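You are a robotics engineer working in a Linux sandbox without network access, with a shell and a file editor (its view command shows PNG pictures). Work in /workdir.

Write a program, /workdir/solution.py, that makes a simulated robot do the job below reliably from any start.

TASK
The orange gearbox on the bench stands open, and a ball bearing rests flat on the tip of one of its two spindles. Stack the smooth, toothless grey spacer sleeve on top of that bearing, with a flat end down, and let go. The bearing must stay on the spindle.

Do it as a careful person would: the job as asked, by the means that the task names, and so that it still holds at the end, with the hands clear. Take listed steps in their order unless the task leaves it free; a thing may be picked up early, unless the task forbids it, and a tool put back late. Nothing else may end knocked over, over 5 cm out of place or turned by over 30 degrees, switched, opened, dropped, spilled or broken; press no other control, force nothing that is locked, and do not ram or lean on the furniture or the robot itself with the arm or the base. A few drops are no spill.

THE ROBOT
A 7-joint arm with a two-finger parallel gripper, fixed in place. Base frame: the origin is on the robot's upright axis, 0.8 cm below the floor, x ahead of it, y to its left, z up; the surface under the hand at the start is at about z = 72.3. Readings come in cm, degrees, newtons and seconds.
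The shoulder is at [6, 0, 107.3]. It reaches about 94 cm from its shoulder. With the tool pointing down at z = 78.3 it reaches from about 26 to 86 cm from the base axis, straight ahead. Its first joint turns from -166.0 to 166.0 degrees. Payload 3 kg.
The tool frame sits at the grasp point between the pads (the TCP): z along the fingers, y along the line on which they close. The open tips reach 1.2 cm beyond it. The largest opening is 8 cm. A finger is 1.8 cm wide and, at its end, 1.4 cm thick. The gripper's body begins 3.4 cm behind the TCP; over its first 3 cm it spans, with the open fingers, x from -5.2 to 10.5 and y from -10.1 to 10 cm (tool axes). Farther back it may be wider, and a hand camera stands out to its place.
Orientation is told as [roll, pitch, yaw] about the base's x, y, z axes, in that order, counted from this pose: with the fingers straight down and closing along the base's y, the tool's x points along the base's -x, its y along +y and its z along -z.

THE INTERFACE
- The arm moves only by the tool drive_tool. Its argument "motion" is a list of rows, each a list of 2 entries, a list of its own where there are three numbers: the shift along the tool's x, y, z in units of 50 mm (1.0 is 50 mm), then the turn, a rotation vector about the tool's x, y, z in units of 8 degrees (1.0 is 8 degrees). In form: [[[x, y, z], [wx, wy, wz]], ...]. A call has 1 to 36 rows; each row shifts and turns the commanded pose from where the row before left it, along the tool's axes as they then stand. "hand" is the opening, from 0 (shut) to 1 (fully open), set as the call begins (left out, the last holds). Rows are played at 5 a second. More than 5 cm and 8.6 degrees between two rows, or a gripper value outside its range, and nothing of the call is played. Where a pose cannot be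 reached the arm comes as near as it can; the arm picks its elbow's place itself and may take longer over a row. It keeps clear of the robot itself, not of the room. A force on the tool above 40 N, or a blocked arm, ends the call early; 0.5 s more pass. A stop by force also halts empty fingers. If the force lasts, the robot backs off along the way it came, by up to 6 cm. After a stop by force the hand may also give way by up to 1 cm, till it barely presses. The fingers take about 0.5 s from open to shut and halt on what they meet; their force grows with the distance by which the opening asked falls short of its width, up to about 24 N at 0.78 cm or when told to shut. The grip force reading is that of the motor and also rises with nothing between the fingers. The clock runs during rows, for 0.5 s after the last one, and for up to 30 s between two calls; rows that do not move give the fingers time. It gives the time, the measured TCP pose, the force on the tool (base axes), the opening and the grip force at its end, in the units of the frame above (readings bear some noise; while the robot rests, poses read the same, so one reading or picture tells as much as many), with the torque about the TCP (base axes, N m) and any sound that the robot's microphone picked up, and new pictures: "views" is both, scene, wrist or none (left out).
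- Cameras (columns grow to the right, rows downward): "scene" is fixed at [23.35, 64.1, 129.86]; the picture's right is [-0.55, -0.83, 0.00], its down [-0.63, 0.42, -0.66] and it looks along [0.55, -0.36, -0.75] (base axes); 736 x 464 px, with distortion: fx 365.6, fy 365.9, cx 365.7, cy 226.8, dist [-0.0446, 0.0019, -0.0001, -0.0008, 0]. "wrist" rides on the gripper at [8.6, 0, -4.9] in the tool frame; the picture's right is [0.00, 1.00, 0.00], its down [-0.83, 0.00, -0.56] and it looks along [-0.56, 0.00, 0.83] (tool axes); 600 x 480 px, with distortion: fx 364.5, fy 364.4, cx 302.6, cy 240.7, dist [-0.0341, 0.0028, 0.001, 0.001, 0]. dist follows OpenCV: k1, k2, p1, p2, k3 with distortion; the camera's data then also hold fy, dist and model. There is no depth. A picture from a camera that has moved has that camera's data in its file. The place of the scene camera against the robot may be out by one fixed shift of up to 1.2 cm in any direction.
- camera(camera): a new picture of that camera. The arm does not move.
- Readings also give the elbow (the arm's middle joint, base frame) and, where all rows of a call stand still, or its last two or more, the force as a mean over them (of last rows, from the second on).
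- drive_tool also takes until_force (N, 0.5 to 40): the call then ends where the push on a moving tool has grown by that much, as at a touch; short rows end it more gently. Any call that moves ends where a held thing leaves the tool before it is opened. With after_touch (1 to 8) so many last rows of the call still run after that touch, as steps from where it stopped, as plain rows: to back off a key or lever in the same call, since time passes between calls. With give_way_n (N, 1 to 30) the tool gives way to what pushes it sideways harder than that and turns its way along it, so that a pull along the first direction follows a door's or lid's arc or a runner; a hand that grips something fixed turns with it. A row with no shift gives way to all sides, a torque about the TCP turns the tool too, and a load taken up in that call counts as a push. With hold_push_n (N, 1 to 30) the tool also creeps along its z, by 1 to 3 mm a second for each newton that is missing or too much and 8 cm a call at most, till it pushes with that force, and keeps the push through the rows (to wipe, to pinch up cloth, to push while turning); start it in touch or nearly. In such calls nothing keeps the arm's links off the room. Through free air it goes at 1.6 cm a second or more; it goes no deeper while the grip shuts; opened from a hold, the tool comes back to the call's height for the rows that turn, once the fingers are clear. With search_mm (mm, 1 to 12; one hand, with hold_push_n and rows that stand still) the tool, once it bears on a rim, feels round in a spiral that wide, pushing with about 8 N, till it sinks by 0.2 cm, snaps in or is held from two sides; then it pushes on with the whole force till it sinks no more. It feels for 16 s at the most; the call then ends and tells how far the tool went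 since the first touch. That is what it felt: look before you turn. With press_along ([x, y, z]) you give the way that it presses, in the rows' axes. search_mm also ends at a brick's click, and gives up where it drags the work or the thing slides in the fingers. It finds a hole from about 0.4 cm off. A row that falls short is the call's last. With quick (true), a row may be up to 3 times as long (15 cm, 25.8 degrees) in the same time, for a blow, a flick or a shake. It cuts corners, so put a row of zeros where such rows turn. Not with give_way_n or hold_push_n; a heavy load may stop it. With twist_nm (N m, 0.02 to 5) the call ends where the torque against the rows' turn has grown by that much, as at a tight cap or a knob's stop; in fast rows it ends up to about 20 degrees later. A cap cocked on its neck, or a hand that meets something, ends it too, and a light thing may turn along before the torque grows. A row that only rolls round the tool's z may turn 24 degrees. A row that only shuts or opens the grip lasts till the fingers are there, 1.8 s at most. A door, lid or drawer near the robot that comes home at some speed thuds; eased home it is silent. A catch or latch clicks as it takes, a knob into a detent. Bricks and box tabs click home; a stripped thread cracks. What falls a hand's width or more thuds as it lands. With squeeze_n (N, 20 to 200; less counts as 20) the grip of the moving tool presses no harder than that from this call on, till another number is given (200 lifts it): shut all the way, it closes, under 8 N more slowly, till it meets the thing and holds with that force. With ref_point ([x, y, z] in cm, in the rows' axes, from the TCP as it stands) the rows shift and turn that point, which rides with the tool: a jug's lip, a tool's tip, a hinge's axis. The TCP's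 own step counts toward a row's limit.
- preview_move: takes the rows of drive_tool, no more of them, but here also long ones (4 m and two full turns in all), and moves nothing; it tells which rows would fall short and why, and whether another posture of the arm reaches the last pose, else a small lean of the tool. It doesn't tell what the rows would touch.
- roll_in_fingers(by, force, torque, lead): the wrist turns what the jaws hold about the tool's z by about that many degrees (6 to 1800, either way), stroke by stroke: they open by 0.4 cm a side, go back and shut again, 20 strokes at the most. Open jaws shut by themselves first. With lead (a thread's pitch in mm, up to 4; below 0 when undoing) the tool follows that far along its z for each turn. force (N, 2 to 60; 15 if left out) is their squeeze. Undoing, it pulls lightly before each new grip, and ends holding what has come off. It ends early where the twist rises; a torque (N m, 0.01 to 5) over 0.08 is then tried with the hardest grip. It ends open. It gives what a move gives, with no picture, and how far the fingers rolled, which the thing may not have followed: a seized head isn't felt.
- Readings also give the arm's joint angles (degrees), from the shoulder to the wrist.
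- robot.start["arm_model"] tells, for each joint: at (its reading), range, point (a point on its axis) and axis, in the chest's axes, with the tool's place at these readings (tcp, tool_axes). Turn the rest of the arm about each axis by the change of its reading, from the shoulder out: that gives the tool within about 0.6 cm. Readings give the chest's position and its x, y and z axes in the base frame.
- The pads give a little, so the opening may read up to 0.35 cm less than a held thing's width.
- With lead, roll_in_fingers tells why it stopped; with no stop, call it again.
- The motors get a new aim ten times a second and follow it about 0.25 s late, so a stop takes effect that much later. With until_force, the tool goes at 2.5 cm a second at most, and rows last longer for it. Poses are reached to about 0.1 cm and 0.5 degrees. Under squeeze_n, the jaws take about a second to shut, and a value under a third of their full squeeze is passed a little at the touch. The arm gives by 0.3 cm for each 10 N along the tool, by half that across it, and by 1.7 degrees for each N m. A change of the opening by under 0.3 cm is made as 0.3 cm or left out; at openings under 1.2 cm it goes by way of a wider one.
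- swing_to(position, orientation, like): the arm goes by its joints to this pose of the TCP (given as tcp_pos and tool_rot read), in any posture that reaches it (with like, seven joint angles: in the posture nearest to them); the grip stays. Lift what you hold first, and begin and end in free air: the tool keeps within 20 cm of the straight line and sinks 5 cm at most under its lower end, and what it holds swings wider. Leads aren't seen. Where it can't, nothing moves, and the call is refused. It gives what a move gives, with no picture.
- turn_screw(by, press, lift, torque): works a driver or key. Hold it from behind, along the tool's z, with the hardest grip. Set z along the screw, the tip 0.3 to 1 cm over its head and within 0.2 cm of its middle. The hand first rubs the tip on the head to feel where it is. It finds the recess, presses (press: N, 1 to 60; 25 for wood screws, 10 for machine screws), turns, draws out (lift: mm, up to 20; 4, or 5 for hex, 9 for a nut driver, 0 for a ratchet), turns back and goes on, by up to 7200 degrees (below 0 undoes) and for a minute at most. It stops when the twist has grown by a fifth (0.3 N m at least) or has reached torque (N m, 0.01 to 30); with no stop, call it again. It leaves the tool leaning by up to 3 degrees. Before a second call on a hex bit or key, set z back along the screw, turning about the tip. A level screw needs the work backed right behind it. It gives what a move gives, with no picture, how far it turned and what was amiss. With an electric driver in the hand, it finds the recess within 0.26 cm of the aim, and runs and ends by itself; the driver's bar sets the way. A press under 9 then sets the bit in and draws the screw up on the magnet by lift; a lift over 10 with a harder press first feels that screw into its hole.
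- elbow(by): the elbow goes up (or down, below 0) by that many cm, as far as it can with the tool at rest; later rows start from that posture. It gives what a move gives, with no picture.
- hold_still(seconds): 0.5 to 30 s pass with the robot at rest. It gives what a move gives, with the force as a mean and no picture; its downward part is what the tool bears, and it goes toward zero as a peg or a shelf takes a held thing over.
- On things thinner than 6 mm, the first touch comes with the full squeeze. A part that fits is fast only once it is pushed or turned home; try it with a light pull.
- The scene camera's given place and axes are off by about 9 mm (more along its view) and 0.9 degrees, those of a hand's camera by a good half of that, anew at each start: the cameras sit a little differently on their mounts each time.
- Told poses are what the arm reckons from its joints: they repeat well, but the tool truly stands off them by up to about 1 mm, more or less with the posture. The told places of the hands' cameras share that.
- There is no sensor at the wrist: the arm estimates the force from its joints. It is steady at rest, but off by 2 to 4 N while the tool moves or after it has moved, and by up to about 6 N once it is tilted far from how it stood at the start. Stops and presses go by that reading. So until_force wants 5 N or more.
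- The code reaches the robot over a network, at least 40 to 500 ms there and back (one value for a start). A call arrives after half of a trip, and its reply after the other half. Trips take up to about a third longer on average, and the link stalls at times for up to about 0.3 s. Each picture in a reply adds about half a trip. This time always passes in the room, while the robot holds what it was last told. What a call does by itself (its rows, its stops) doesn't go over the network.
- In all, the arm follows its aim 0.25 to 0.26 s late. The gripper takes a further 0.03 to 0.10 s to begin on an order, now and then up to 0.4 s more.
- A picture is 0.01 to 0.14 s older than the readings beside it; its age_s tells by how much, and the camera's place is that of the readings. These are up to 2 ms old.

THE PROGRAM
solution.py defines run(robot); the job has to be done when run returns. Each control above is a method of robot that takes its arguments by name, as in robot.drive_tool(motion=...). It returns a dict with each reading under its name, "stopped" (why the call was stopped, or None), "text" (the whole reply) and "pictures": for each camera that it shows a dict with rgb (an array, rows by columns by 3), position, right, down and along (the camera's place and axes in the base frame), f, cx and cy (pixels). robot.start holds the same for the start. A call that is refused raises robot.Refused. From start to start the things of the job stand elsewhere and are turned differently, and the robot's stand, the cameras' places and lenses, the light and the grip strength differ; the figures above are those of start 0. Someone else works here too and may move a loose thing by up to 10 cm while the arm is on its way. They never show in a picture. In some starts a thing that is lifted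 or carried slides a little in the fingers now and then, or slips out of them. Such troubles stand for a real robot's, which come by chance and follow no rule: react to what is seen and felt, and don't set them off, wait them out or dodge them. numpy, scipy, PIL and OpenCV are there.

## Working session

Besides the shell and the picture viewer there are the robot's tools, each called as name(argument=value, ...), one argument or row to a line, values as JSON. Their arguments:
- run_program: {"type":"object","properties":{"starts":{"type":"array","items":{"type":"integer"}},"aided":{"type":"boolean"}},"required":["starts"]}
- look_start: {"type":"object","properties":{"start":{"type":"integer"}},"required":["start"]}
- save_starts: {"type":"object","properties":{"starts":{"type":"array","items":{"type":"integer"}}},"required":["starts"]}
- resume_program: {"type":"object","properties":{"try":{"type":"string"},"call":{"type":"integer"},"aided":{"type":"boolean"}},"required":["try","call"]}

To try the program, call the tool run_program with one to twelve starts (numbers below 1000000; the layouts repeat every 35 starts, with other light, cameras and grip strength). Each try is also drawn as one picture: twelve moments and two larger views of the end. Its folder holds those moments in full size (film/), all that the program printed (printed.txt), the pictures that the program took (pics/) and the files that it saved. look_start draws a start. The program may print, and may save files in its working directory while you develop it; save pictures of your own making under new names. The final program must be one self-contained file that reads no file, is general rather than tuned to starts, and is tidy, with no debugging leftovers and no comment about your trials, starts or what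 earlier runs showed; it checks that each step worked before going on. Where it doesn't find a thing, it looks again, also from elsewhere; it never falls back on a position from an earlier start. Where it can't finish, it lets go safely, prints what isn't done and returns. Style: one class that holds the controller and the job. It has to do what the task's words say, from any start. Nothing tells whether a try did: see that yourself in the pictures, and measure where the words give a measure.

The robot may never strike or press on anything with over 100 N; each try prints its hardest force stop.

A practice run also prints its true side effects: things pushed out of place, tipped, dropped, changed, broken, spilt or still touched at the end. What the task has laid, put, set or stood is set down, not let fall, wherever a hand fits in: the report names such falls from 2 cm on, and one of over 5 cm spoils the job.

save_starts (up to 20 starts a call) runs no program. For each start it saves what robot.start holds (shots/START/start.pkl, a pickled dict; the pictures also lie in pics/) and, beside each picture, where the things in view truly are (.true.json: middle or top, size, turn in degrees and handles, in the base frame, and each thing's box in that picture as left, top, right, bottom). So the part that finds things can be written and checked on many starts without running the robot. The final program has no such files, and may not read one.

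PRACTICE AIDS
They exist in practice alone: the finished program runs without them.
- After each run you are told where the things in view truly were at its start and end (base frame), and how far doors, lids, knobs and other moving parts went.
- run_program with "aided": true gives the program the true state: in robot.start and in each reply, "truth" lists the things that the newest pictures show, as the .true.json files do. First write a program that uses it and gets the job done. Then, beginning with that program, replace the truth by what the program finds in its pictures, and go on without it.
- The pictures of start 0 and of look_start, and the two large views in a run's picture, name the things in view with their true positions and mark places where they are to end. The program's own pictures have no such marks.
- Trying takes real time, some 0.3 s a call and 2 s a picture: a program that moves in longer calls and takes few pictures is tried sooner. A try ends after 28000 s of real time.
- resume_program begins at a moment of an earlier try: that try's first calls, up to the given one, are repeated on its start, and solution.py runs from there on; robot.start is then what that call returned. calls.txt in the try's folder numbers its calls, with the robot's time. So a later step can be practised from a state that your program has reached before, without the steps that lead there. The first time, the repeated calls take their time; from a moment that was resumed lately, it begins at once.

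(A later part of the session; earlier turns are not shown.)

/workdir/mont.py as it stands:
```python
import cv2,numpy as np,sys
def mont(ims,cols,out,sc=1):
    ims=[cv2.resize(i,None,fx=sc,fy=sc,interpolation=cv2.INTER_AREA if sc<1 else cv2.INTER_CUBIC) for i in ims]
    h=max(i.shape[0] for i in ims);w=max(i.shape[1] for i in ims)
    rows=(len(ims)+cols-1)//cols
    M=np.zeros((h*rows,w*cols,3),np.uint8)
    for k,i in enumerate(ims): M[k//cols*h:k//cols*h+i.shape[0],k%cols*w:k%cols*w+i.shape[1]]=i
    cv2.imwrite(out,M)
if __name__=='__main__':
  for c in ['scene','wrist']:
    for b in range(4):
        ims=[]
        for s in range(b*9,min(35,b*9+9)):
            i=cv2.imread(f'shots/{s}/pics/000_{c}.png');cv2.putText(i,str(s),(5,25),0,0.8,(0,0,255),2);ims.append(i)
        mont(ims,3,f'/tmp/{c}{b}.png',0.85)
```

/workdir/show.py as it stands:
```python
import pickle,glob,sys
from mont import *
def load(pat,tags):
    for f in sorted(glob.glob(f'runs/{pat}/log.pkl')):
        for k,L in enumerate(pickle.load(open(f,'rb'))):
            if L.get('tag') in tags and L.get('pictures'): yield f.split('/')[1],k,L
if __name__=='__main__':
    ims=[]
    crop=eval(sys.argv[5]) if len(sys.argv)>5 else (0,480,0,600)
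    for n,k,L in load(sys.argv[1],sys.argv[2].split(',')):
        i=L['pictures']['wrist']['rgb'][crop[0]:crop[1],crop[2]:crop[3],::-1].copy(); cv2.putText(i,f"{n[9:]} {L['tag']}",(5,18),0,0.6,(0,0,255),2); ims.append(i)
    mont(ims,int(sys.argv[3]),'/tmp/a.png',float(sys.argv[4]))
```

View /tmp/a.png

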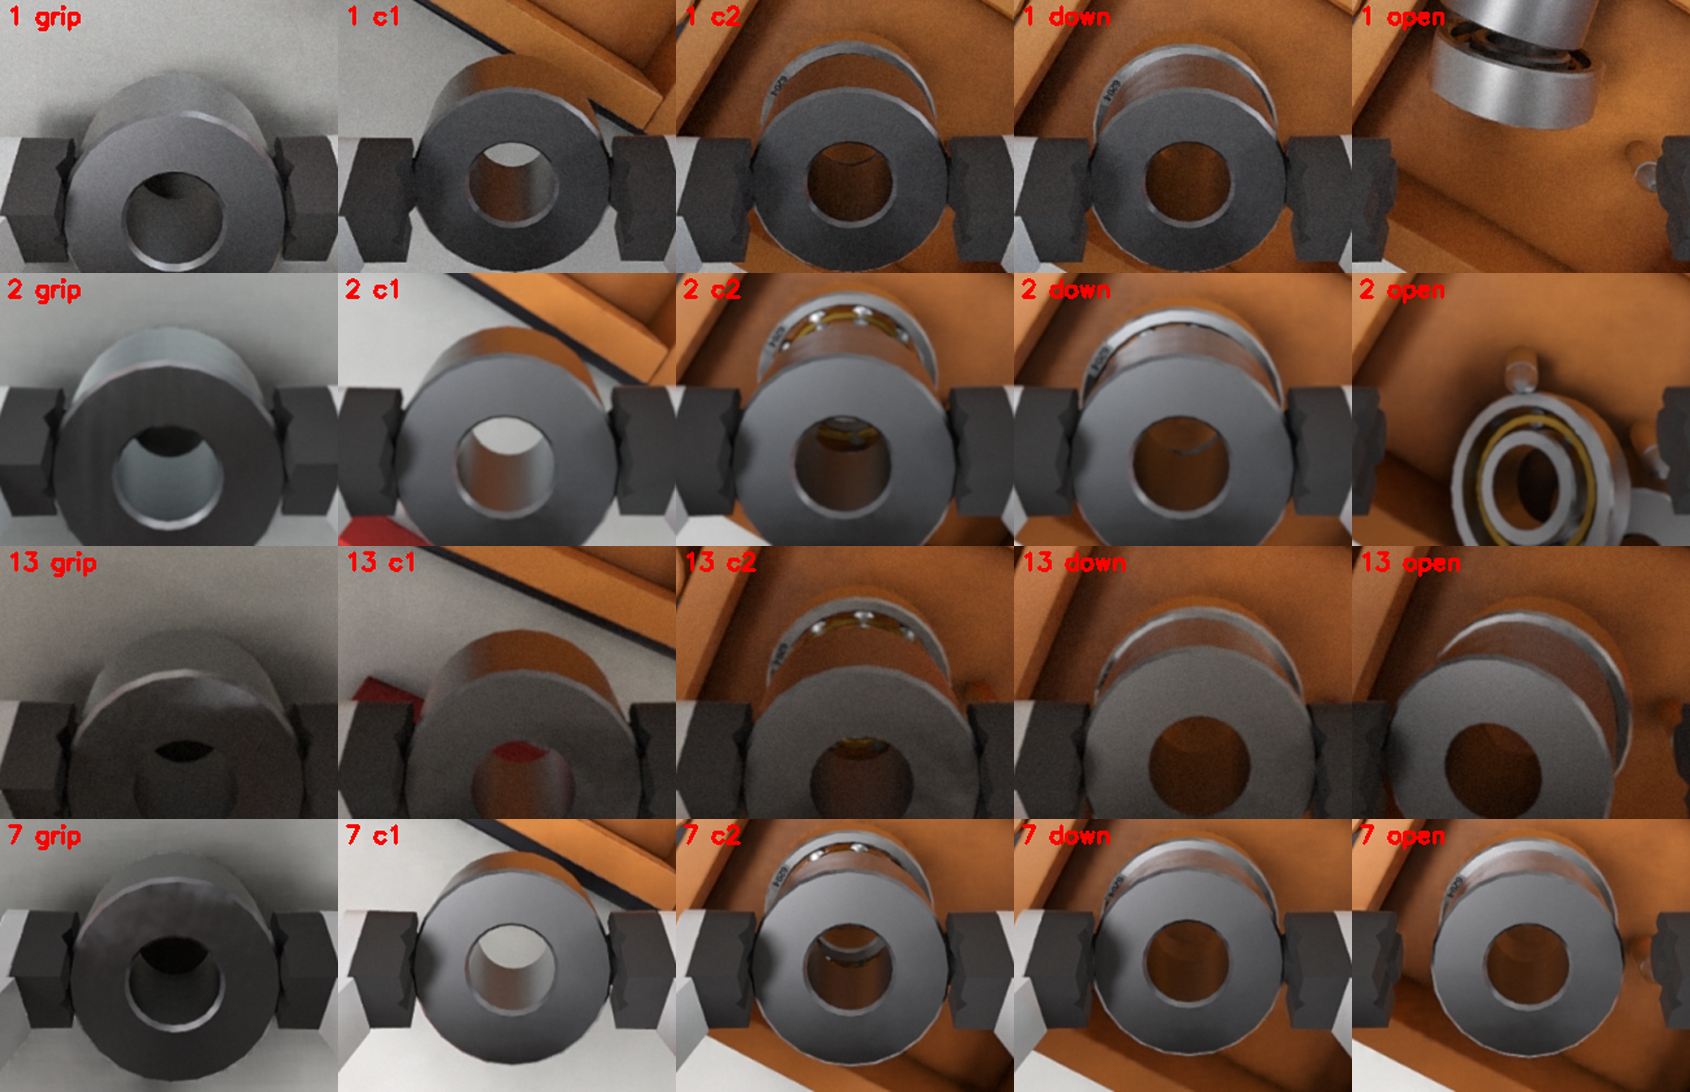

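```bash
cd /workdir
python3 - <<'E'
from show import *
ims=[]
for s,tag,c in ((1,'b3',(300,170)),(1,'s2',(300,360)),(1,'c1',(300,400)),(4,'b4',(300,370)),(4,'c1',(300,390)),(4,'down',(300,385))):
    n,k,L=list(load(f'008_start{s}',[tag]))[-1]
    y=min(c[1],385)
    ims.append(L['pictures']['wrist']['rgb'][y-95:y+95,c[0]-100:c[0]+100,::-1].copy())
mont(ims,3,'/tmp/a.png',2.8)
E
```

```text
(no output)
```

View /tmp/a.png

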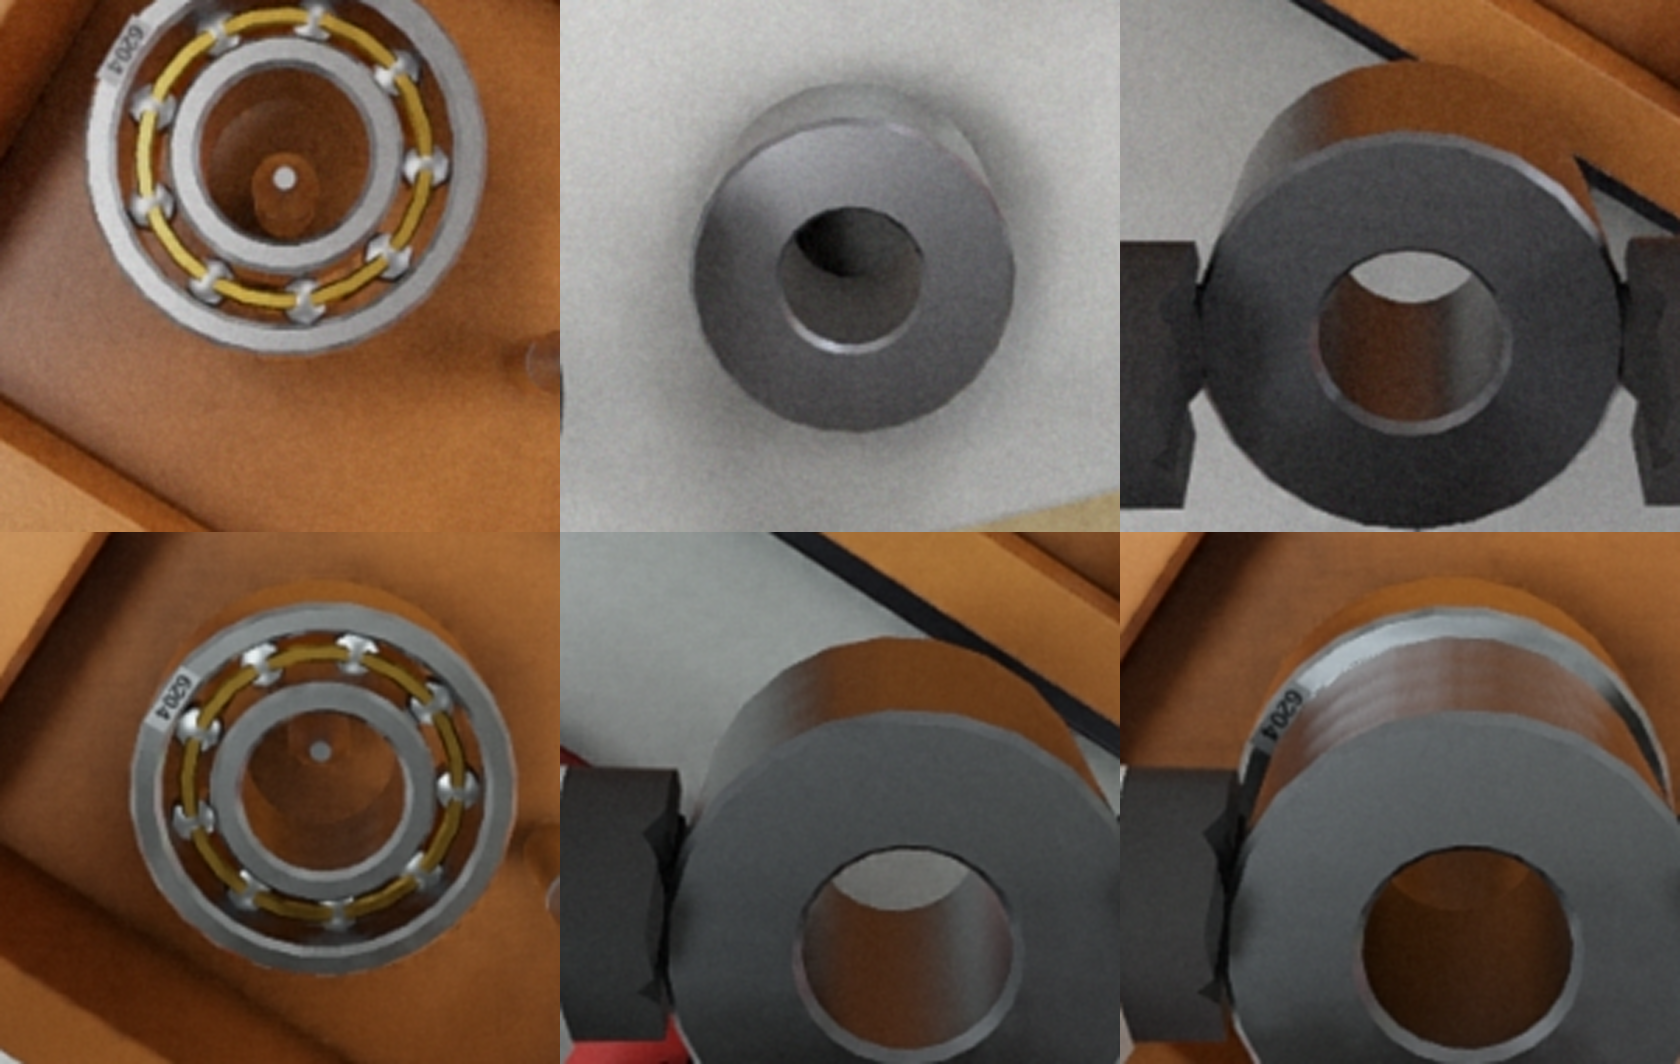

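```bash
cd /workdir; cat > vis.py <<'E'
from types import SimpleNamespace

import cv2
import numpy as np
from scipy import ndimage
from scipy.optimize import least_squares
from scipy.sparse import coo_matrix
from scipy.sparse.csgraph import dijkstra
from scipy.spatial.transform import Rotation

UP = np.array([0.0, 0.0, 1.0])

# The parts. A rim is (radius, depth under the top face, kind, weight of the
# brightness step, weight of the orange-to-grey step).
SPACER_R, SPACER_H, SPACER_BORE = 2.1, 2.2, 0.9
BEARING_R, BEARING_TOP = 2.35, 7.5
SPACER_ON_BENCH = [(2.09, 0.08, "top", 1.0, 1.0), (2.01, 0.0, "top", 1.0, 0.0),
                   (0.87, 0.08, "top", 1.0, 1.0), (0.95, 0.0, "top", 1.0, 0.0),
                   (2.09, 2.12, "foot", 1.0, 1.0), (0.87, 2.12, "bore foot", 1.0, 1.0)]
SPACER_AT_GEARBOX = [(2.09, 0.08, "top", 0.2, 1.0), (0.87, 0.08, "top", 0.2, 1.0),
                     (2.09, 2.12, "foot", 1.0, 1.0), (0.87, 2.12, "bore foot", 1.0, 1.0)]
BEARING = [(2.34, 0.06, "top", 0.2, 1.0), (2.0, 0.0, "top", 1.0, 1.0),
           (1.35, 0.0, "top", 1.0, 1.0), (1.0, 0.06, "top", 0.2, 1.0)]


# ------------------------------------------------------------------ geometry

def unit(degrees):
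    """Level unit vector(s) for the given direction(s)."""
    a = np.radians(degrees)
    return np.stack([np.cos(a), np.sin(a), np.zeros_like(a)], axis=-1)


def direction(vector):
    return np.degrees(np.arctan2(vector[1], vector[0]))


def normed(v):
    return v / np.maximum(np.linalg.norm(v, axis=-1, keepdims=True), 1e-9)


def at_height(point, z):
    return np.array([point[0], point[1], z])


def apart(a, b):
    """Level distance between points."""
    return np.linalg.norm((np.asarray(a) - b)[..., :2], axis=-1)


# ------------------------------------------------------------------- cameras

def make_view(picture, on_hand):
    axes = np.array([picture[k] for k in ("right", "down", "along")], float).T
    place = np.array(picture["position"], float)
    return SimpleNamespace(
        rgb=np.asarray(picture["rgb"], np.float32), on_hand=on_hand,
        told_axes=axes, told_place=place, axes=axes, place=place,
        focal=np.array([picture["f"], picture.get("fy", picture["f"])]),
        middle=np.array([picture["cx"], picture["cy"]]),
        dist=np.array(picture.get("dist", np.zeros(5)), float))


def remount(view, mount):
    """Correct a hand camera's told pose by the shift and turn on its mount."""
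    view.place = view.told_place + view.told_axes @ mount[:3]
    view.axes = view.told_axes @ Rotation.from_rotvec(mount[3:]).as_matrix()


def project(view, points):
    q = (points - view.place) @ view.axes
    x, y = (np.clip(q[..., i] / np.maximum(q[..., 2], 1e-3), -1.5, 1.5) for i in (0, 1))
    k1, k2, p1, p2, k3 = view.dist
    r2 = x * x + y * y
    gain = 1 + r2 * (k1 + r2 * (k2 + r2 * k3))
    bent = np.stack([x * gain + 2 * p1 * x * y + p2 * (r2 + 2 * x * x),
                     y * gain + 2 * p2 * x * y + p1 * (r2 + 2 * y * y)], axis=-1)
    return bent * view.focal + view.middle


def in_picture(view, px, margin=2):
    size = np.array(view.rgb.shape[1::-1])
    return np.all((px > margin) & (px < size - 1 - margin), axis=-1)


def sample(image, px):
    return cv2.remap(image, px.astype(np.float32), None, cv2.INTER_LINEAR,
                     borderMode=cv2.BORDER_REPLICATE)


def slopes(image, blur):
    """Change per pixel along the columns and along the rows."""
    soft = cv2.GaussianBlur(image, (0, 0), blur)
    return cv2.Scharr(soft, -1, 1, 0) / 32, cv2.Scharr(soft, -1, 0, 1) / 32


def tones(rgb):
    """Brightness and warmth (orange against grey) as two channels."""
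    return np.dstack([rgb @ np.float32([0.3, 0.59, 0.11]), rgb[..., 0] - rgb[..., 2]])


# --------------------------------------------------------------- rim fitting

def rim_points(pose, rims, angles):
    """Points on the rims, and their outward directions.

    pose: the middle of the top face, then the x and y parts of its normal.
    """
    normal = normed(np.array([pose[3], pose[4], 1.0]))
    first = normed(np.cross([0.0, 1.0, 0.0], normal))
    out = np.cos(angles)[..., None] * first + np.sin(angles)[..., None] * np.cross(normal, first)
    points = np.concatenate([pose[:3] + rim[0] * out - rim[1] * normal for rim in rims])
    return points, np.concatenate([out] * len(rims))


def rim_profiles(view, gradients, pose, rims, offsets, hidden):
    """Edge strength across each visible arc, and how the arcs move with the pose."""
    arcs, each = 20, 7
    angles = np.arange(arcs * each).reshape(arcs, each) * 2 * np.pi / (arcs * each)
    points, out = rim_points(pose, rims, angles)
    px = project(view, points)
    along = normed(project(view, rim_points(pose, rims, angles + 0.01)[0]) - px)
    across = along[..., ::-1] * [1, -1]
    kind = np.repeat([rim[2] for rim in rims], arcs)[:, None]
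    ray = normed(view.place - points)
    exit_point = points + ray * ((pose[2] - points[..., 2]) / ray[..., 2])[..., None]
    seen = in_picture(view, px, 3)
    seen &= (kind != "foot") | ((out * ray).sum(-1) > 0.08)
    seen &= (kind != "bore foot") | (apart(exit_point, pose[:3]) < SPACER_BORE - 0.15)
    if hidden is not None:
        seen &= ~hidden(points)
    keep = seen.all(axis=1)
    moves = np.stack([((project(view, rim_points(pose + step, rims, angles)[0]) - px)
                       * across).sum(-1).mean(-1) / 1e-3 for step in np.eye(5) * 1e-3], axis=-1)
    probes = (px[:, :, None] + across[:, :, None] * offsets[:, None]).reshape(-1, len(offsets), 2)
    steps = sum(sample(g, probes).reshape(*px.shape[:2], -1, 2) * across[..., i, None, None]
                for i, g in enumerate(gradients)).mean(axis=1)
    weights = np.repeat([rim[3:] for rim in rims], arcs, axis=0)[:, None]
    strength = np.linalg.norm(steps * weights, axis=-1)
    return strength[keep], moves[keep], np.repeat(np.arange(len(rims)), arcs)[keep]


def fit_rims(view, rims, top, slack, lean=(0.0, 0.0), lean_slack=1e-4, hidden=None):
    """Fit a ring-shaped part to the edges in one picture.

    top and lean are the expected middle and normal of its top face; slack is
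    how far off it may be (across the line of sight, along it). The result's
    support is the share of the arcs in view that lie on an edge.
    """
    gradients = slopes(tones(view.rgb), 0.7)
    guess = np.r_[top, lean]
    sight = normed(top - view.place)
    spread = np.diag([slack[0]] * 3 + [lean_slack] * 2)
    spread[:3, :3] += (slack[1] - slack[0]) * np.outer(sight, sight)
    reach = 6 + 2 * slack[0] * view.focal[0] / np.linalg.norm(top - view.place)
    offsets = np.arange(-reach, reach, 0.1)
    rng = np.random.default_rng(0)
    state, support = np.zeros(5), 0.0
    for width in (1.0, 0.5, 0.0, 0.0):
        strength, moves, which = rim_profiles(view, gradients, guess + spread @ state, rims, offsets, hidden)
        if len(strength) < 4:
            break
        moves = moves @ spread
        rows = np.arange(len(strength))
        if width:
            votes = strength / (ndimage.maximum_filter1d(strength, 80, axis=1) + 1.5)
            best = np.zeros((1, 5))
            for size, blur, kept in ((1.0, 20, 150), (0.2, 12, 60), (0.08, 5, 20), (0.03, 2, 1)):
                soft = ndimage.gaussian_filter1d(votes, blur, axis=1)
                tried = best[rng.integers(len(best), size=5000)] + rng.normal(0, width * size, (5000, 5))
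                tried = np.vstack([best, tried])
                index = np.clip((tried @ moves.T + reach) * 10 + 0.5, 0, len(offsets) - 1).astype(int)
                score = soft[rows, index].sum(axis=1) - 0.2 * ((state + tried) ** 2).sum(axis=1)
                best = tried[np.argsort(-score)[:kept]]
            state = state + best[0]
            continue
        crest = strength >= ndimage.maximum_filter1d(strength, 15, axis=1)
        peak = np.argmax(crest * strength * np.exp(-0.5 * (offsets / 1.5) ** 2), axis=1)
        height = strength[rows, peak]
        cap = np.maximum(strength - 0.7 * height[:, None], 0) * (abs(offsets - offsets[peak, None]) < 1.5)
        shift = (cap * offsets).sum(axis=1) / (cap.sum(axis=1) + 1e-9)
        trust = height / (height + 2.0) / 0.4
        step = least_squares(lambda d: np.r_[(moves @ d - shift) * trust, state + d],
                             np.zeros(5), loss="cauchy", f_scale=1.5).x
        state = state + step
        support = np.mean((abs(moves @ step - shift) < 1.0) & (height > 1.0))
    pose = guess + spread @ state
    return SimpleNamespace(top=pose[:3], lean=pose[3:], support=support,
                           dbg=(which, shift - moves @ step, height))
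E
cat > t1.py <<'E'
from show import load
from vis import *
import vis,time,collections,sys
def tr(L,k):
    t=[t for t in L['truth'] if k in t['name']]
    return (np.array(t[0]['centre']),t[0]['tilt']) if t else (None,None)
runs=collections.defaultdict(list)
for n,k,L in load('00[78]*',['b1','b2','b3','b4','s1','s2','s3','grip','lift','c1','c2','down']): runs[n].append(L)
def calib(obs):
    def res(x):
        r=[x[:3]/.4,x[3:6]/.008,[x[9]/.005]]
        for v,q in obs:
            remount(v,x[:6]); e=(x[6:9]-v.place)@v.axes-q*(1+x[9]); s=normed(q); d=np.linalg.norm(q)
            r+=[(e-s*(e@s))/(.015+.0012*d),[e@s/(.02+.0004*d*d)]]
        return np.concatenate(r)
    v,q=obs[-1]
    o=least_squares(res,np.r_[np.zeros(6),v.place+v.axes@q,0]); return o.x,o.fun
if __name__=='__main__':
  RES=collections.defaultdict(list); M={}
  for n,Ls in runs.items():
    obs=[];sup=[]
    for L in Ls:
        if L['tag'][0]!='b': continue
        v=make_view(L['pictures']['wrist'],True); B=tr(L,'ball')[0]+.7*UP
        if obs: remount(v,x[:6])
        t=time.time(); f=fit_rims(v,BEARING,x[6:9] if len(obs)>1 else B,(.6,.8) if len(obs)<2 else (.2,.4)); t=time.time()-t
        obs.append((v,(f.top-v.place)@v.axes)); sup.append(f.support)
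        x,r=calib(obs)
        w,e,h=f.dbg
        for i in range(4): RES[L['tag'],i].append(np.median(e[w==i])*np.linalg.norm(obs[-1][1])/364)
    M[n]=x
    print(n[9:],np.round(sup,2),'mount',x[:3].round(2),np.degrees(x[3:6]).round(2),'B',(x[6:9]-B).round(2),'sc %.4f chi %.1f t %.2f'%(x[9],(r[7:]**2).sum(),t))
  for t in ('b1','b2','b3','b4'): print(t,[round(float(np.mean(RES[t,i])),3) for i in range(4)])
  import pickle; pickle.dump(M,open('mounts.pkl','wb'))
E
python3 t1.py
```

```text
15 [0.81 0.98 0.76 0.75] mount [-0.25  0.26  0.11] [ 0.    0.26 -0.25] B [-0.29 -0.13  0.89] sc -0.0008 chi 0.7 t 0.07
23 [0.82 0.96 0.81 0.75] mount [-0.06 -0.02 -0.03] [-0.39 -0.32  0.18] B [-0.01 -0.    0.  ] sc -0.0011 chi 0.7 t 0.07
28 [0.78 0.99 0.86 0.72] mount [ 0.12 -0.3  -0.13] [ 0.61 -0.42  0.19] B [0.02 0.12 0.23] sc -0.0013 chi 2.0 t 0.07
8 [0.8  0.99 0.76 0.72] mount [-0.15  0.2   0.08] [-0.51 -0.27 -0.37] B [-0.1  -0.37  1.33] sc -0.0013 chi 2.0 t 0.07
1 [0.91 1.   0.89 0.79] mount [-0.01 -0.25 -0.1 ] [0.02 0.18 0.25] B [-0.06  0.03  0.04] sc -0.0014 chi 0.8 t 0.07
13 [0.78 0.98 0.81 0.68] mount [-0.17 -0.11 -0.04] [-0.06 -0.1   0.01] B [-0.34 -0.16  0.55] sc -0.0007 chi 1.4 t 0.07
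14 [0.85 1.   0.86 0.72] mount [ 0.08 -0.06 -0.02] [ 0.54  0.04 -0.03] B [ 0.17  0.15 -0.26] sc -0.0009 chi 0.6 t 0.07
17 [0.91 1.   0.84 0.7 ] mount [-0.4   0.25  0.1 ] [ 0.6  -0.3  -0.15] B [-0.3  -0.18  1.02] sc -0.0017 chi 1.2 t 0.08
2 [0.78 1.   0.81 0.72] mount [0.15 0.37 0.14] [-0.26 -0.07  0.23] B [-0.05 -0.07  0.1 ] sc -0.0021 chi 0.7 t 0.06
25 [0.9  1.   0.95 0.89] mount [ 0.26 -0.36 -0.14] [ 0.06  0.26 -0.1 ] B [-0.05  0.29 -1.05] sc -0.0005 chi 0.3 t 0.06
30 [0.76 1.   0.8  0.71] mount [-0.12  0.27  0.1 ] [-0.03  0.32  0.06] B [-0.01 -0.04 -0.01] sc -0.0014 chi 0.9 t 0.07
4 [0.9  1.   0.91 0.72] mount [-0.48 -0.08 -0.05] [ 0.24  0.11 -0.29] B [-0.03 -0.05  0.1 ] sc -0.0021 chi 0.9 t 0.06
5 [0.85 1.   0.81 0.79] mount [ 0.3  -0.3  -0.11] [-0.15  0.16  0.28] B [-0.1  -0.03  0.24] sc -0.0005 chi 0.6 t 0.06
6 [0.89 1.   0.91 0.82] mount [ 0.12 -0.16 -0.05] [-0.26 -0.09 -0.25] B [ 0.12 -0.1  -0.2 ] sc -0.0026 chi 1.0 t 0.07
7 [0.9  1.   0.88 0.85] mount [-0.03  0.27  0.11] [ 0.21  0.13 -0.14] B [ 0.1   0.02 -0.68] sc -0.0015 chi 0.5 t 0.06
9 [0.9  1.   0.91 0.84] mount [-0.08 -0.13 -0.07] [-0.13  0.1  -0.35] B [ 0.21  0.09 -0.85] sc -0.0010 chi 0.5 t 0.07
b1 [-0.026, 0.026, -0.027, 0.031]
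b2 [-0.01, -0.006, 0.025, 0.018]
b3 [-0.009, 0.02, 0.011, -0.0]
b4 [-0.005, 0.044, -0.025, 0.007]
```

```bash
cd /workdir; cat > t2.py <<'E'
from t1 import *
import pickle
M=pickle.load(open('mounts.pkl','rb'))
def Rt(L): return Rotation.from_euler('xyz',L['tool_rot'],degrees=True).as_matrix()@np.diag([-1.,1,-1])
def hider(v,L):
    R=Rt(L); p=np.array(L['tcp_pos']); c=(v.place-p)@R
    def f(P):
        q=(P-p)@R; h=np.zeros(q.shape[:-1],bool)
        for s in np.linspace(0,.4,12):
            w=q+(c-q)*s
            h|=(abs(w[...,0])<1.1)&(abs(w[...,1])>L['finger_gap']/2-.15)&(w[...,2]<1.4)
        return h
    return f
RES=collections.defaultdict(list); E=collections.defaultdict(list)
fixed=len(sys.argv)>1
for n,Ls in runs.items():
    x=M[n].copy(); L=[L for L in Ls if L['tag']=='b4'][0]; B=tr(L,'ball')[0]+.7*UP
    v=make_view(L['pictures']['wrist'],True); x[:3]+=(B-x[6:9])@v.axes
    out=''
    for L in Ls:
        v=make_view(L['pictures']['wrist'],True); remount(v,x[:6])
        if L['tag']=='grip': n0=UP@v.axes; q0=(tr(L,'spacer')[0]+1.1*UP-v.place)@v.axes
        if L['tag'] not in ('c1','c2','down') or L['finger_gap']<3: continue
        nn=v.axes@n0; S,tilt=tr(L,'spacer'); g=v.place+v.axes@q0
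        slid=np.linalg.norm(S+1.1*UP-g)>.2
        f=fit_rims(v,SPACER_AT_GEARBOX,g-.3*UP,(.25,.5),nn[:2],1e-4 if fixed else .05,hider(v,L))
        le=np.degrees(np.r_[f.lean-nn[:2],0]@v.axes)[:2]
        com=f.top-1.1*np.r_[f.lean,1]
        e=(com-S)@v.axes
        out+=f"| {L['tag']} {f.support:.2f} {e.round(2)} {le.round(1)} {'T%d'%tilt if slid else ''}"
        if not slid:
            w,r,h=f.dbg; E[L['tag']].append(np.r_[e,le])
            for i in range(4):
                if (w==i).any(): RES[L['tag'],i].append(np.median(r[w==i])*9/364)
    if not fixed: print(n[9:],out)
for t in ('c1','c2','down'): print(t,[round(float(np.mean(RES[t,i])),3) for i in range(4)],np.mean(E[t],0).round(2),np.std(E[t],0).round(2))
E
python3 t2.py; python3 t2.py f
```

```text
15 | c1 0.79 [ 0.05  0.06 -0.03] [ 0.1 -0.3] | c2 0.64 [ 0.05  0.02 -0.15] [-0.5  1.3] | down 0.96 [ 0.03  0.03 -0.08] [1.1 0.9] 
23 | c1 0.83 [ 0.02  0.02 -0.11] [ 0.2 -0.1] | c2 0.86 [ 0.05  0.02 -0.24] [0.4 0.7] | down 1.00 [-0.03 -0.   -0.19] [1.7 1.4] 
28 | c1 0.89 [ 0.04 -0.03 -0.15] [-0.1 -0.3] | c2 0.86 [ 0.06 -0.05 -0.21] [0.1 0.3] | down 0.94 [-0.   -0.   -0.14] [ 0.5 -0.3] 
8 
1 | c1 0.87 [0.05 0.02 0.02] [-0.3  3. ] T3| c2 1.00 [ 0.05  0.05 -0.07] [0.2 2.9] T3| down 0.97 [0.09 0.03 0.02] [0.1 2.7] T3
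13 | c1 0.79 [-0.03 -0.06 -0.2 ] [ 0.  -0.1] | c2 0.86 [-0.08 -0.11 -0.35] [0.4 0.3] T179| down 0.94 [-0.03 -0.03 -0.27] [-0.1 -3.8] T176
14 | c1 0.71 [-0.01  0.01 -0.13] [ 0.4 -0.1] | c2 0.69 [ 0.04 -0.03 -0.11] [0.  0.4] | down 0.97 [ 0.05  0.   -0.1 ] [ 0.3 -0.7] 
17 | c1 0.85 [0.02 0.   0.02] [ 0.  -0.1] | c2 0.74 [ 0.1  -0.02  0.04] [-1.4  1.6] | down 0.85 [0.02 0.   0.03] [-0.6 -0.1] 
2 | c1 0.83 [-0.03  0.02 -0.13] [-1.4 -1.7] T3| c2 0.80 [ 0.02  0.07 -0.14] [-1.  -0.6] T3| down 0.83 [ 0.    0.01 -0.19] [0.1 0.9] T2
25 | c1 0.82 [ 0.05  0.05 -0.16] [-0.2  0.2] | c2 0.89 [ 0.01 -0.   -0.16] [0.4 0.4] | down 0.84 [ 0.09 -0.05 -0.23] [-0.4  0.9] 
30 | c1 0.92 [-0.02 -0.01 -0.1 ] [-0.3 -0.1] | c2 0.78 [-0.   -0.02 -0.15] [0.  0.4] | down 0.94 [-0.01 -0.04 -0.11] [-0.3 -0.5] 
4 | c1 1.00 [ 0.03 -0.04 -0.11] [0.2 0.3] | c2 0.74 [-0.03  0.01 -0.21] [0.2 0.9] | down 0.86 [ 0.   -0.01 -0.08] [-0.2 -0.2] 
5 | c1 0.79 [ 0.05  0.01 -0.07] [0.1 0.1] | c2 0.79 [ 0.07  0.07 -0.13] [-0.2  0.7] | down 0.88 [ 0.12  0.07 -0.09] [-0.4 -0.2] 
6 | c1 0.95 [-0.06 -0.03 -0.13] [0.1 1.1] T1| c2 0.84 [-0.05  0.01 -0.15] [0.2 1.2] T1| down 0.92 [-0.04  0.02 -0.09] [-0.2  0.8] T1
7 | c1 0.83 [-0.01 -0.09 -0.06] [-1.5 -2.7] T3| c2 0.79 [-0.01 -0.11 -0.07] [-1.2 -2.2] T3| down 0.95 [-0.05 -0.06 -0.03] [-1.  -1.5] T1
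9 
c1 [0.002, -0.016, 0.008, 0.011] [ 0.02  0.   -0.1   0.03 -0.05] [0.03 0.03 0.06 0.19 0.18]
c2 [0.002, -0.011, 0.011, 0.006] [ 0.04 -0.   -0.15 -0.12  0.76] [0.04 0.03 0.08 0.53 0.43]
down [0.008, -0.009, 0.001, 0.014] [ 0.03 -0.   -0.11  0.2   0.13] [0.05 0.04 0.07 0.75 0.69]
c1 [0.001, -0.017, 0.01, 0.01] [ 0.02 -0.   -0.11  0.   -0.  ] [0.03 0.03 0.06 0.   0.  ]
c2 [0.006, -0.013, 0.001, 0.018] [ 0.04  0.02 -0.14  0.    0.  ] [0.03 0.04 0.06 0.   0.  ]
down [0.008, -0.008, 0.004, 0.006] [ 0.04  0.   -0.11 -0.   -0.  ] [0.04 0.04 0.07 0.   0.  ]
```

```bash
cd /workdir
for p in "0.87 0.08" "0.89 0.08" "0.85 0.08" "0.85 0.1"; do set -- $p; sed -i "s/^SPACER_AT_GEARBOX = .*/SPACER_AT_GEARBOX = [(2.09, $2, \"top\", 0.2, 1.0), ($1, $2, \"top\", 0.2, 1.0),/; s/(0\.[0-9]*, 2.12, \"bore foot\"/($1, 2.12, \"bore foot\"/" vis.py; echo $p; python3 t2.py | grep '^c1'; done
cat > vis2.py <<'E'
from vis import *
#CUT
# ----------------------------------------------------------- maps from above

def behind_fingers(view, points):
    """Where the hand camera's own fingers may be in the way."""
    q = (points - view.place) @ view.axes
    return view.on_hand & (q[..., 1] > 0.25 * q[..., 2]) & (abs(q[..., 0]) > 0.22 * q[..., 2])


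def level_grid(middle, half, step):
    """Points on a level square; x grows with the columns and y with the rows."""
    ticks = np.arange(-round(half / step), round(half / step) + 1) * step
    x, y = np.meshgrid(ticks, ticks)
    return middle + np.dstack([x, y, np.zeros_like(x)])


def from_above(view, grid):
    """The picture laid onto a level grid, and where it shows that grid."""
    px = project(view, grid)
    return sample(view.rgb, px), in_picture(view, px) & ~behind_fingers(view, grid)


def ring_mean(image, inner, outer, step):
    radius = apart(level_grid(np.zeros(3), outer, step), 0)
    kernel = ((radius >= inner) & (radius <= outer)).astype(np.float32)
    return cv2.filter2D(image.astype(np.float32), -1, kernel / kernel.sum())


def peaks(score, grid, step, least):
    top = (score >= ndimage.maximum_filter(score, int(4 / step))) & (score > least)
    return sorted(zip(score[top], grid[top]), key=lambda found: -found[0])


def saturation(rgb):
    return np.ptp(rgb, axis=-1) / (rgb.max(axis=-1) + 10)


def orange(rgb):
    hue = (rgb[..., 1] - rgb[..., 2]) / np.maximum(rgb[..., 0] - rgb[..., 2], 1)
    return np.clip((saturation(rgb) - 0.3) / 0.25, 0, 1) * (hue > 0.2) * (hue < 0.68)


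def bearing_candidates(view, middle, half):
    """Grey rings of the bearing's size with orange around them, best first."""
    step = 0.25
    grid = level_grid(middle, half, step)
    rgb, shown = from_above(view, grid)
    paint = orange(rgb) * shown
    steel = np.clip((0.55 - saturation(rgb)) / 0.35, 0, 1) * np.clip(rgb[..., 2] / 40 - 1, 0, 1) * shown
    around = ring_mean(paint, 2.7, 4.6, step) / (ring_mean(shown, 2.7, 4.6, step) + 0.05)
    score = ring_mean(steel, 1.9, 2.4, step) * np.clip(2 * around - 0.9, 0, 1)
    return peaks(score * shown, grid, step, 0.06)


def circle_cover(edges, radius, step):
    """How much of a circle around each cell runs along edges."""
    offset = level_grid(np.zeros(3), radius + 0.4, step)
    band = np.exp(-0.5 * ((apart(offset, 0) - radius) / 0.08) ** 2)
    turn = 2 * np.arctan2(offset[..., 1], offset[..., 0])
    return sum(cv2.filter2D(part, -1, (band * wave(turn) / band.sum()).astype(np.float32))
               for part, wave in zip(edges, (np.cos, np.sin)))


def spacer_candidates(view, middle, half):
    """Plain grey rings with the spacer's rim and bore, best first."""
    step = 0.125
    grid = level_grid(middle, half, step)
    px = project(view, grid)
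    rgb = sample(view.rgb, px)
    light = np.log(rgb.mean(axis=-1) + 25)
    gx, gy = slopes(light, 0.8)
    power = gx * gx + gy * gy + 0.012 ** 2
    edges = ((gx * gx - gy * gy) / power, 2 * gx * gy / power)
    rim = np.maximum(circle_cover(edges, SPACER_R, step), 0)
    bore = np.maximum(circle_cover(edges, SPACER_BORE, step), 0)
    hollow = ring_mean(light, 1.15, 1.85, step) - ring_mean(light, 0.5, 0.8, step)
    slope = np.hypot(gx, gy)
    rough = ring_mean(slope, 1.35, 1.65, step) / (ring_mean(slope, 0.75, 1.05, step) + 1e-3)
    score = (rim * bore * np.clip(0.6 + 3 * hollow, 0, 1) * np.clip(2 - 2 * rough, 0, 1)
             * np.clip(3 - 10 * ring_mean(saturation(rgb), 1.15, 1.85, step), 0, 1))
    return peaks(score * in_picture(view, px, 5), grid, step, 0.1)
E
cat > t3.py <<'E'
from vis2 import *
from show import load
import pickle,json,collections,time,sys
items=[]
for s in range(35):
    d=pickle.load(open(f'shots/{s}/start.pkl','rb')); T={}
    for c in ('scene','wrist'): T.update({t['name']:t for t in json.load(open(f'shots/{s}/pics/000_{c}.true.json'))['things']})
    for c in ('scene','wrist'): items.append((str(s),c,make_view(d['pictures'][c],c=='wrist'),T))
last=None
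for n,k,L in load('00[78]*',['start','survey','over','s1','b1']):
    if n!=last: T={}; last=n
    T=dict(T); T.update({t['name']:t for t in L['truth']})
    if L['tag']!='start': items.append((n[9:],L['tag'],make_view(L['pictures']['wrist'],True),T))
for key,fn,dz in (('spacer',spacer_candidates,2.2),('ball',bearing_candidates,7.5)):
    if len(sys.argv)>1 and key!=sys.argv[1]: continue
    P=collections.defaultdict(list);N=collections.defaultdict(list);t0=time.time()
    for n,tag,v,T in items:
        t=[t for k,t in T.items() if key in k]
        if not t or t[0]['tilt'] not in (0,180): continue
        c=np.array(t[0]['centre']); C=fn(v,np.array([35,15,71.5+dz]),90)
        C=[x for x in C if 20<apart(x[1],[6,0,0])<95]
        if in_picture(v,project(v,c),15) and not behind_fingers(v,c): P[tag].append((round(float(max([s for s,p in C if apart(p,c)<6]+[0])),2),n))
        for s,p in [x for x in C if apart(x[1],c)>=6][:1]:
            near=min(T.values(),key=lambda t:apart(p,t['centre']))
            N[tag].append((round(float(s),2),n,near['name'][-6:] if apart(p,near['centre'])<5 else '?'))
    print(key,(time.time()-t0)/len(items))
    for tag in P: print(' ',tag,len(P[tag]),'med',np.median([p[0] for p in P[tag]]),'low',sorted(P[tag])[:4],'FALSE',sorted(N[tag])[::-1][:4])
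E
python3 t3.py
```

```text
0.87 0.08
c1 [0.002, -0.016, 0.008, 0.011] [ 0.02  0.   -0.1   0.03 -0.05] [0.03 0.03 0.06 0.19 0.18]
0.89 0.08
c1 [-0.006, -0.001, 0.009, 0.014] [ 0.02  0.01 -0.07  0.14  0.23] [0.03 0.03 0.04 0.29 0.19]
0.85 0.08
c1 [0.005, -0.031, 0.007, 0.007] [ 0.02 -0.01 -0.14 -0.09 -0.23] [0.03 0.04 0.07 0.27 0.3 ]
0.85 0.1
c1 [0.005, -0.028, 0.007, 0.007] [ 0.02 -0.01 -0.15  0.06 -0.06] [0.03 0.04 0.08 0.33 0.29]
spacer 0.9705493733286857
  scene 34 med 0.72 low [(0.42, '26'), (0.46, '18'), (0.5, '1'), (0.52, '13')] FALSE [(0.57, '19', '?'), (0.53, '32', 'earing'), (0.52, '12', '?'), (0.51, '17', '?')]
  wrist 25 med 0.64 low [(0.0, '13'), (0.52, '20'), (0.55, '33'), (0.56, '25')] FALSE [(0.62, '29', '?'), (0.56, '10', '?'), (0.53, '0', '?'), (0.51, '16', '?')]
  survey 23 med 0.75 low [(0.55, '7'), (0.56, '23'), (0.58, '2'), (0.63, '9')] FALSE [(0.58, '28', 'pinion'), (0.55, '8', '?'), (0.51, '23', 'pinion'), (0.51, '1', 'pinion')]
  s1 22 med 0.845 low [(0.61, '1'), (0.62, '17'), (0.66, '8'), (0.69, '5')] FALSE [(0.42, '9', 'pinion'), (0.42, '9', 'pinion'), (0.42, '9', 'pinion'), (0.39, '9', 'pinion')]
  over 12 med 0.74 low [(0.57, '2'), (0.67, '13'), (0.71, '6'), (0.72, '6')] FALSE [(0.53, '7', 'pinion'), (0.52, '2', 'pinion'), (0.51, '17', 'pinion'), (0.5, '9', 'pinion')]
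ball 0.20455386191606523
  scene 29 med 0.75 low [(0.12, '13'), (0.31, '3'), (0.35, '22'), (0.42, '33')] FALSE [(0.48, '3', '?'), (0.4, '34', '?'), (0.39, '8', '?'), (0.34, '25', '?')]
  wrist 11 med 0.87 low [(0.64, '10'), (0.67, '23'), (0.86, '11'), (0.86, '20')] FALSE [(0.43, '14', '?'), (0.42, '0', '?'), (0.4, '19', '?'), (0.4, '1', '?')]
  b1 16 med 0.77 low [(0.52, '7'), (0.61, '25'), (0.62, '23'), (0.71, '13')] FALSE [(0.26, '9', '?'), (0.25, '14', '?'), (0.24, '6', '?'), (0.24, '4', '?')]
  survey 1 med 0.91 low [(0.91, '8')] FALSE [(0.23, '8', '?'), (0.22, '6', '?'), (0.22, '5', '?'), (0.22, '17', '?')]
  over 12 med 0.625 low [(0.18, '6'), (0.41, '25'), (0.45, '6'), (0.53, '13')] FALSE [(0.3, '17', '?'), (0.29, '2', '?'), (0.28, '5', '?'), (0.28, '30', '?')]
```

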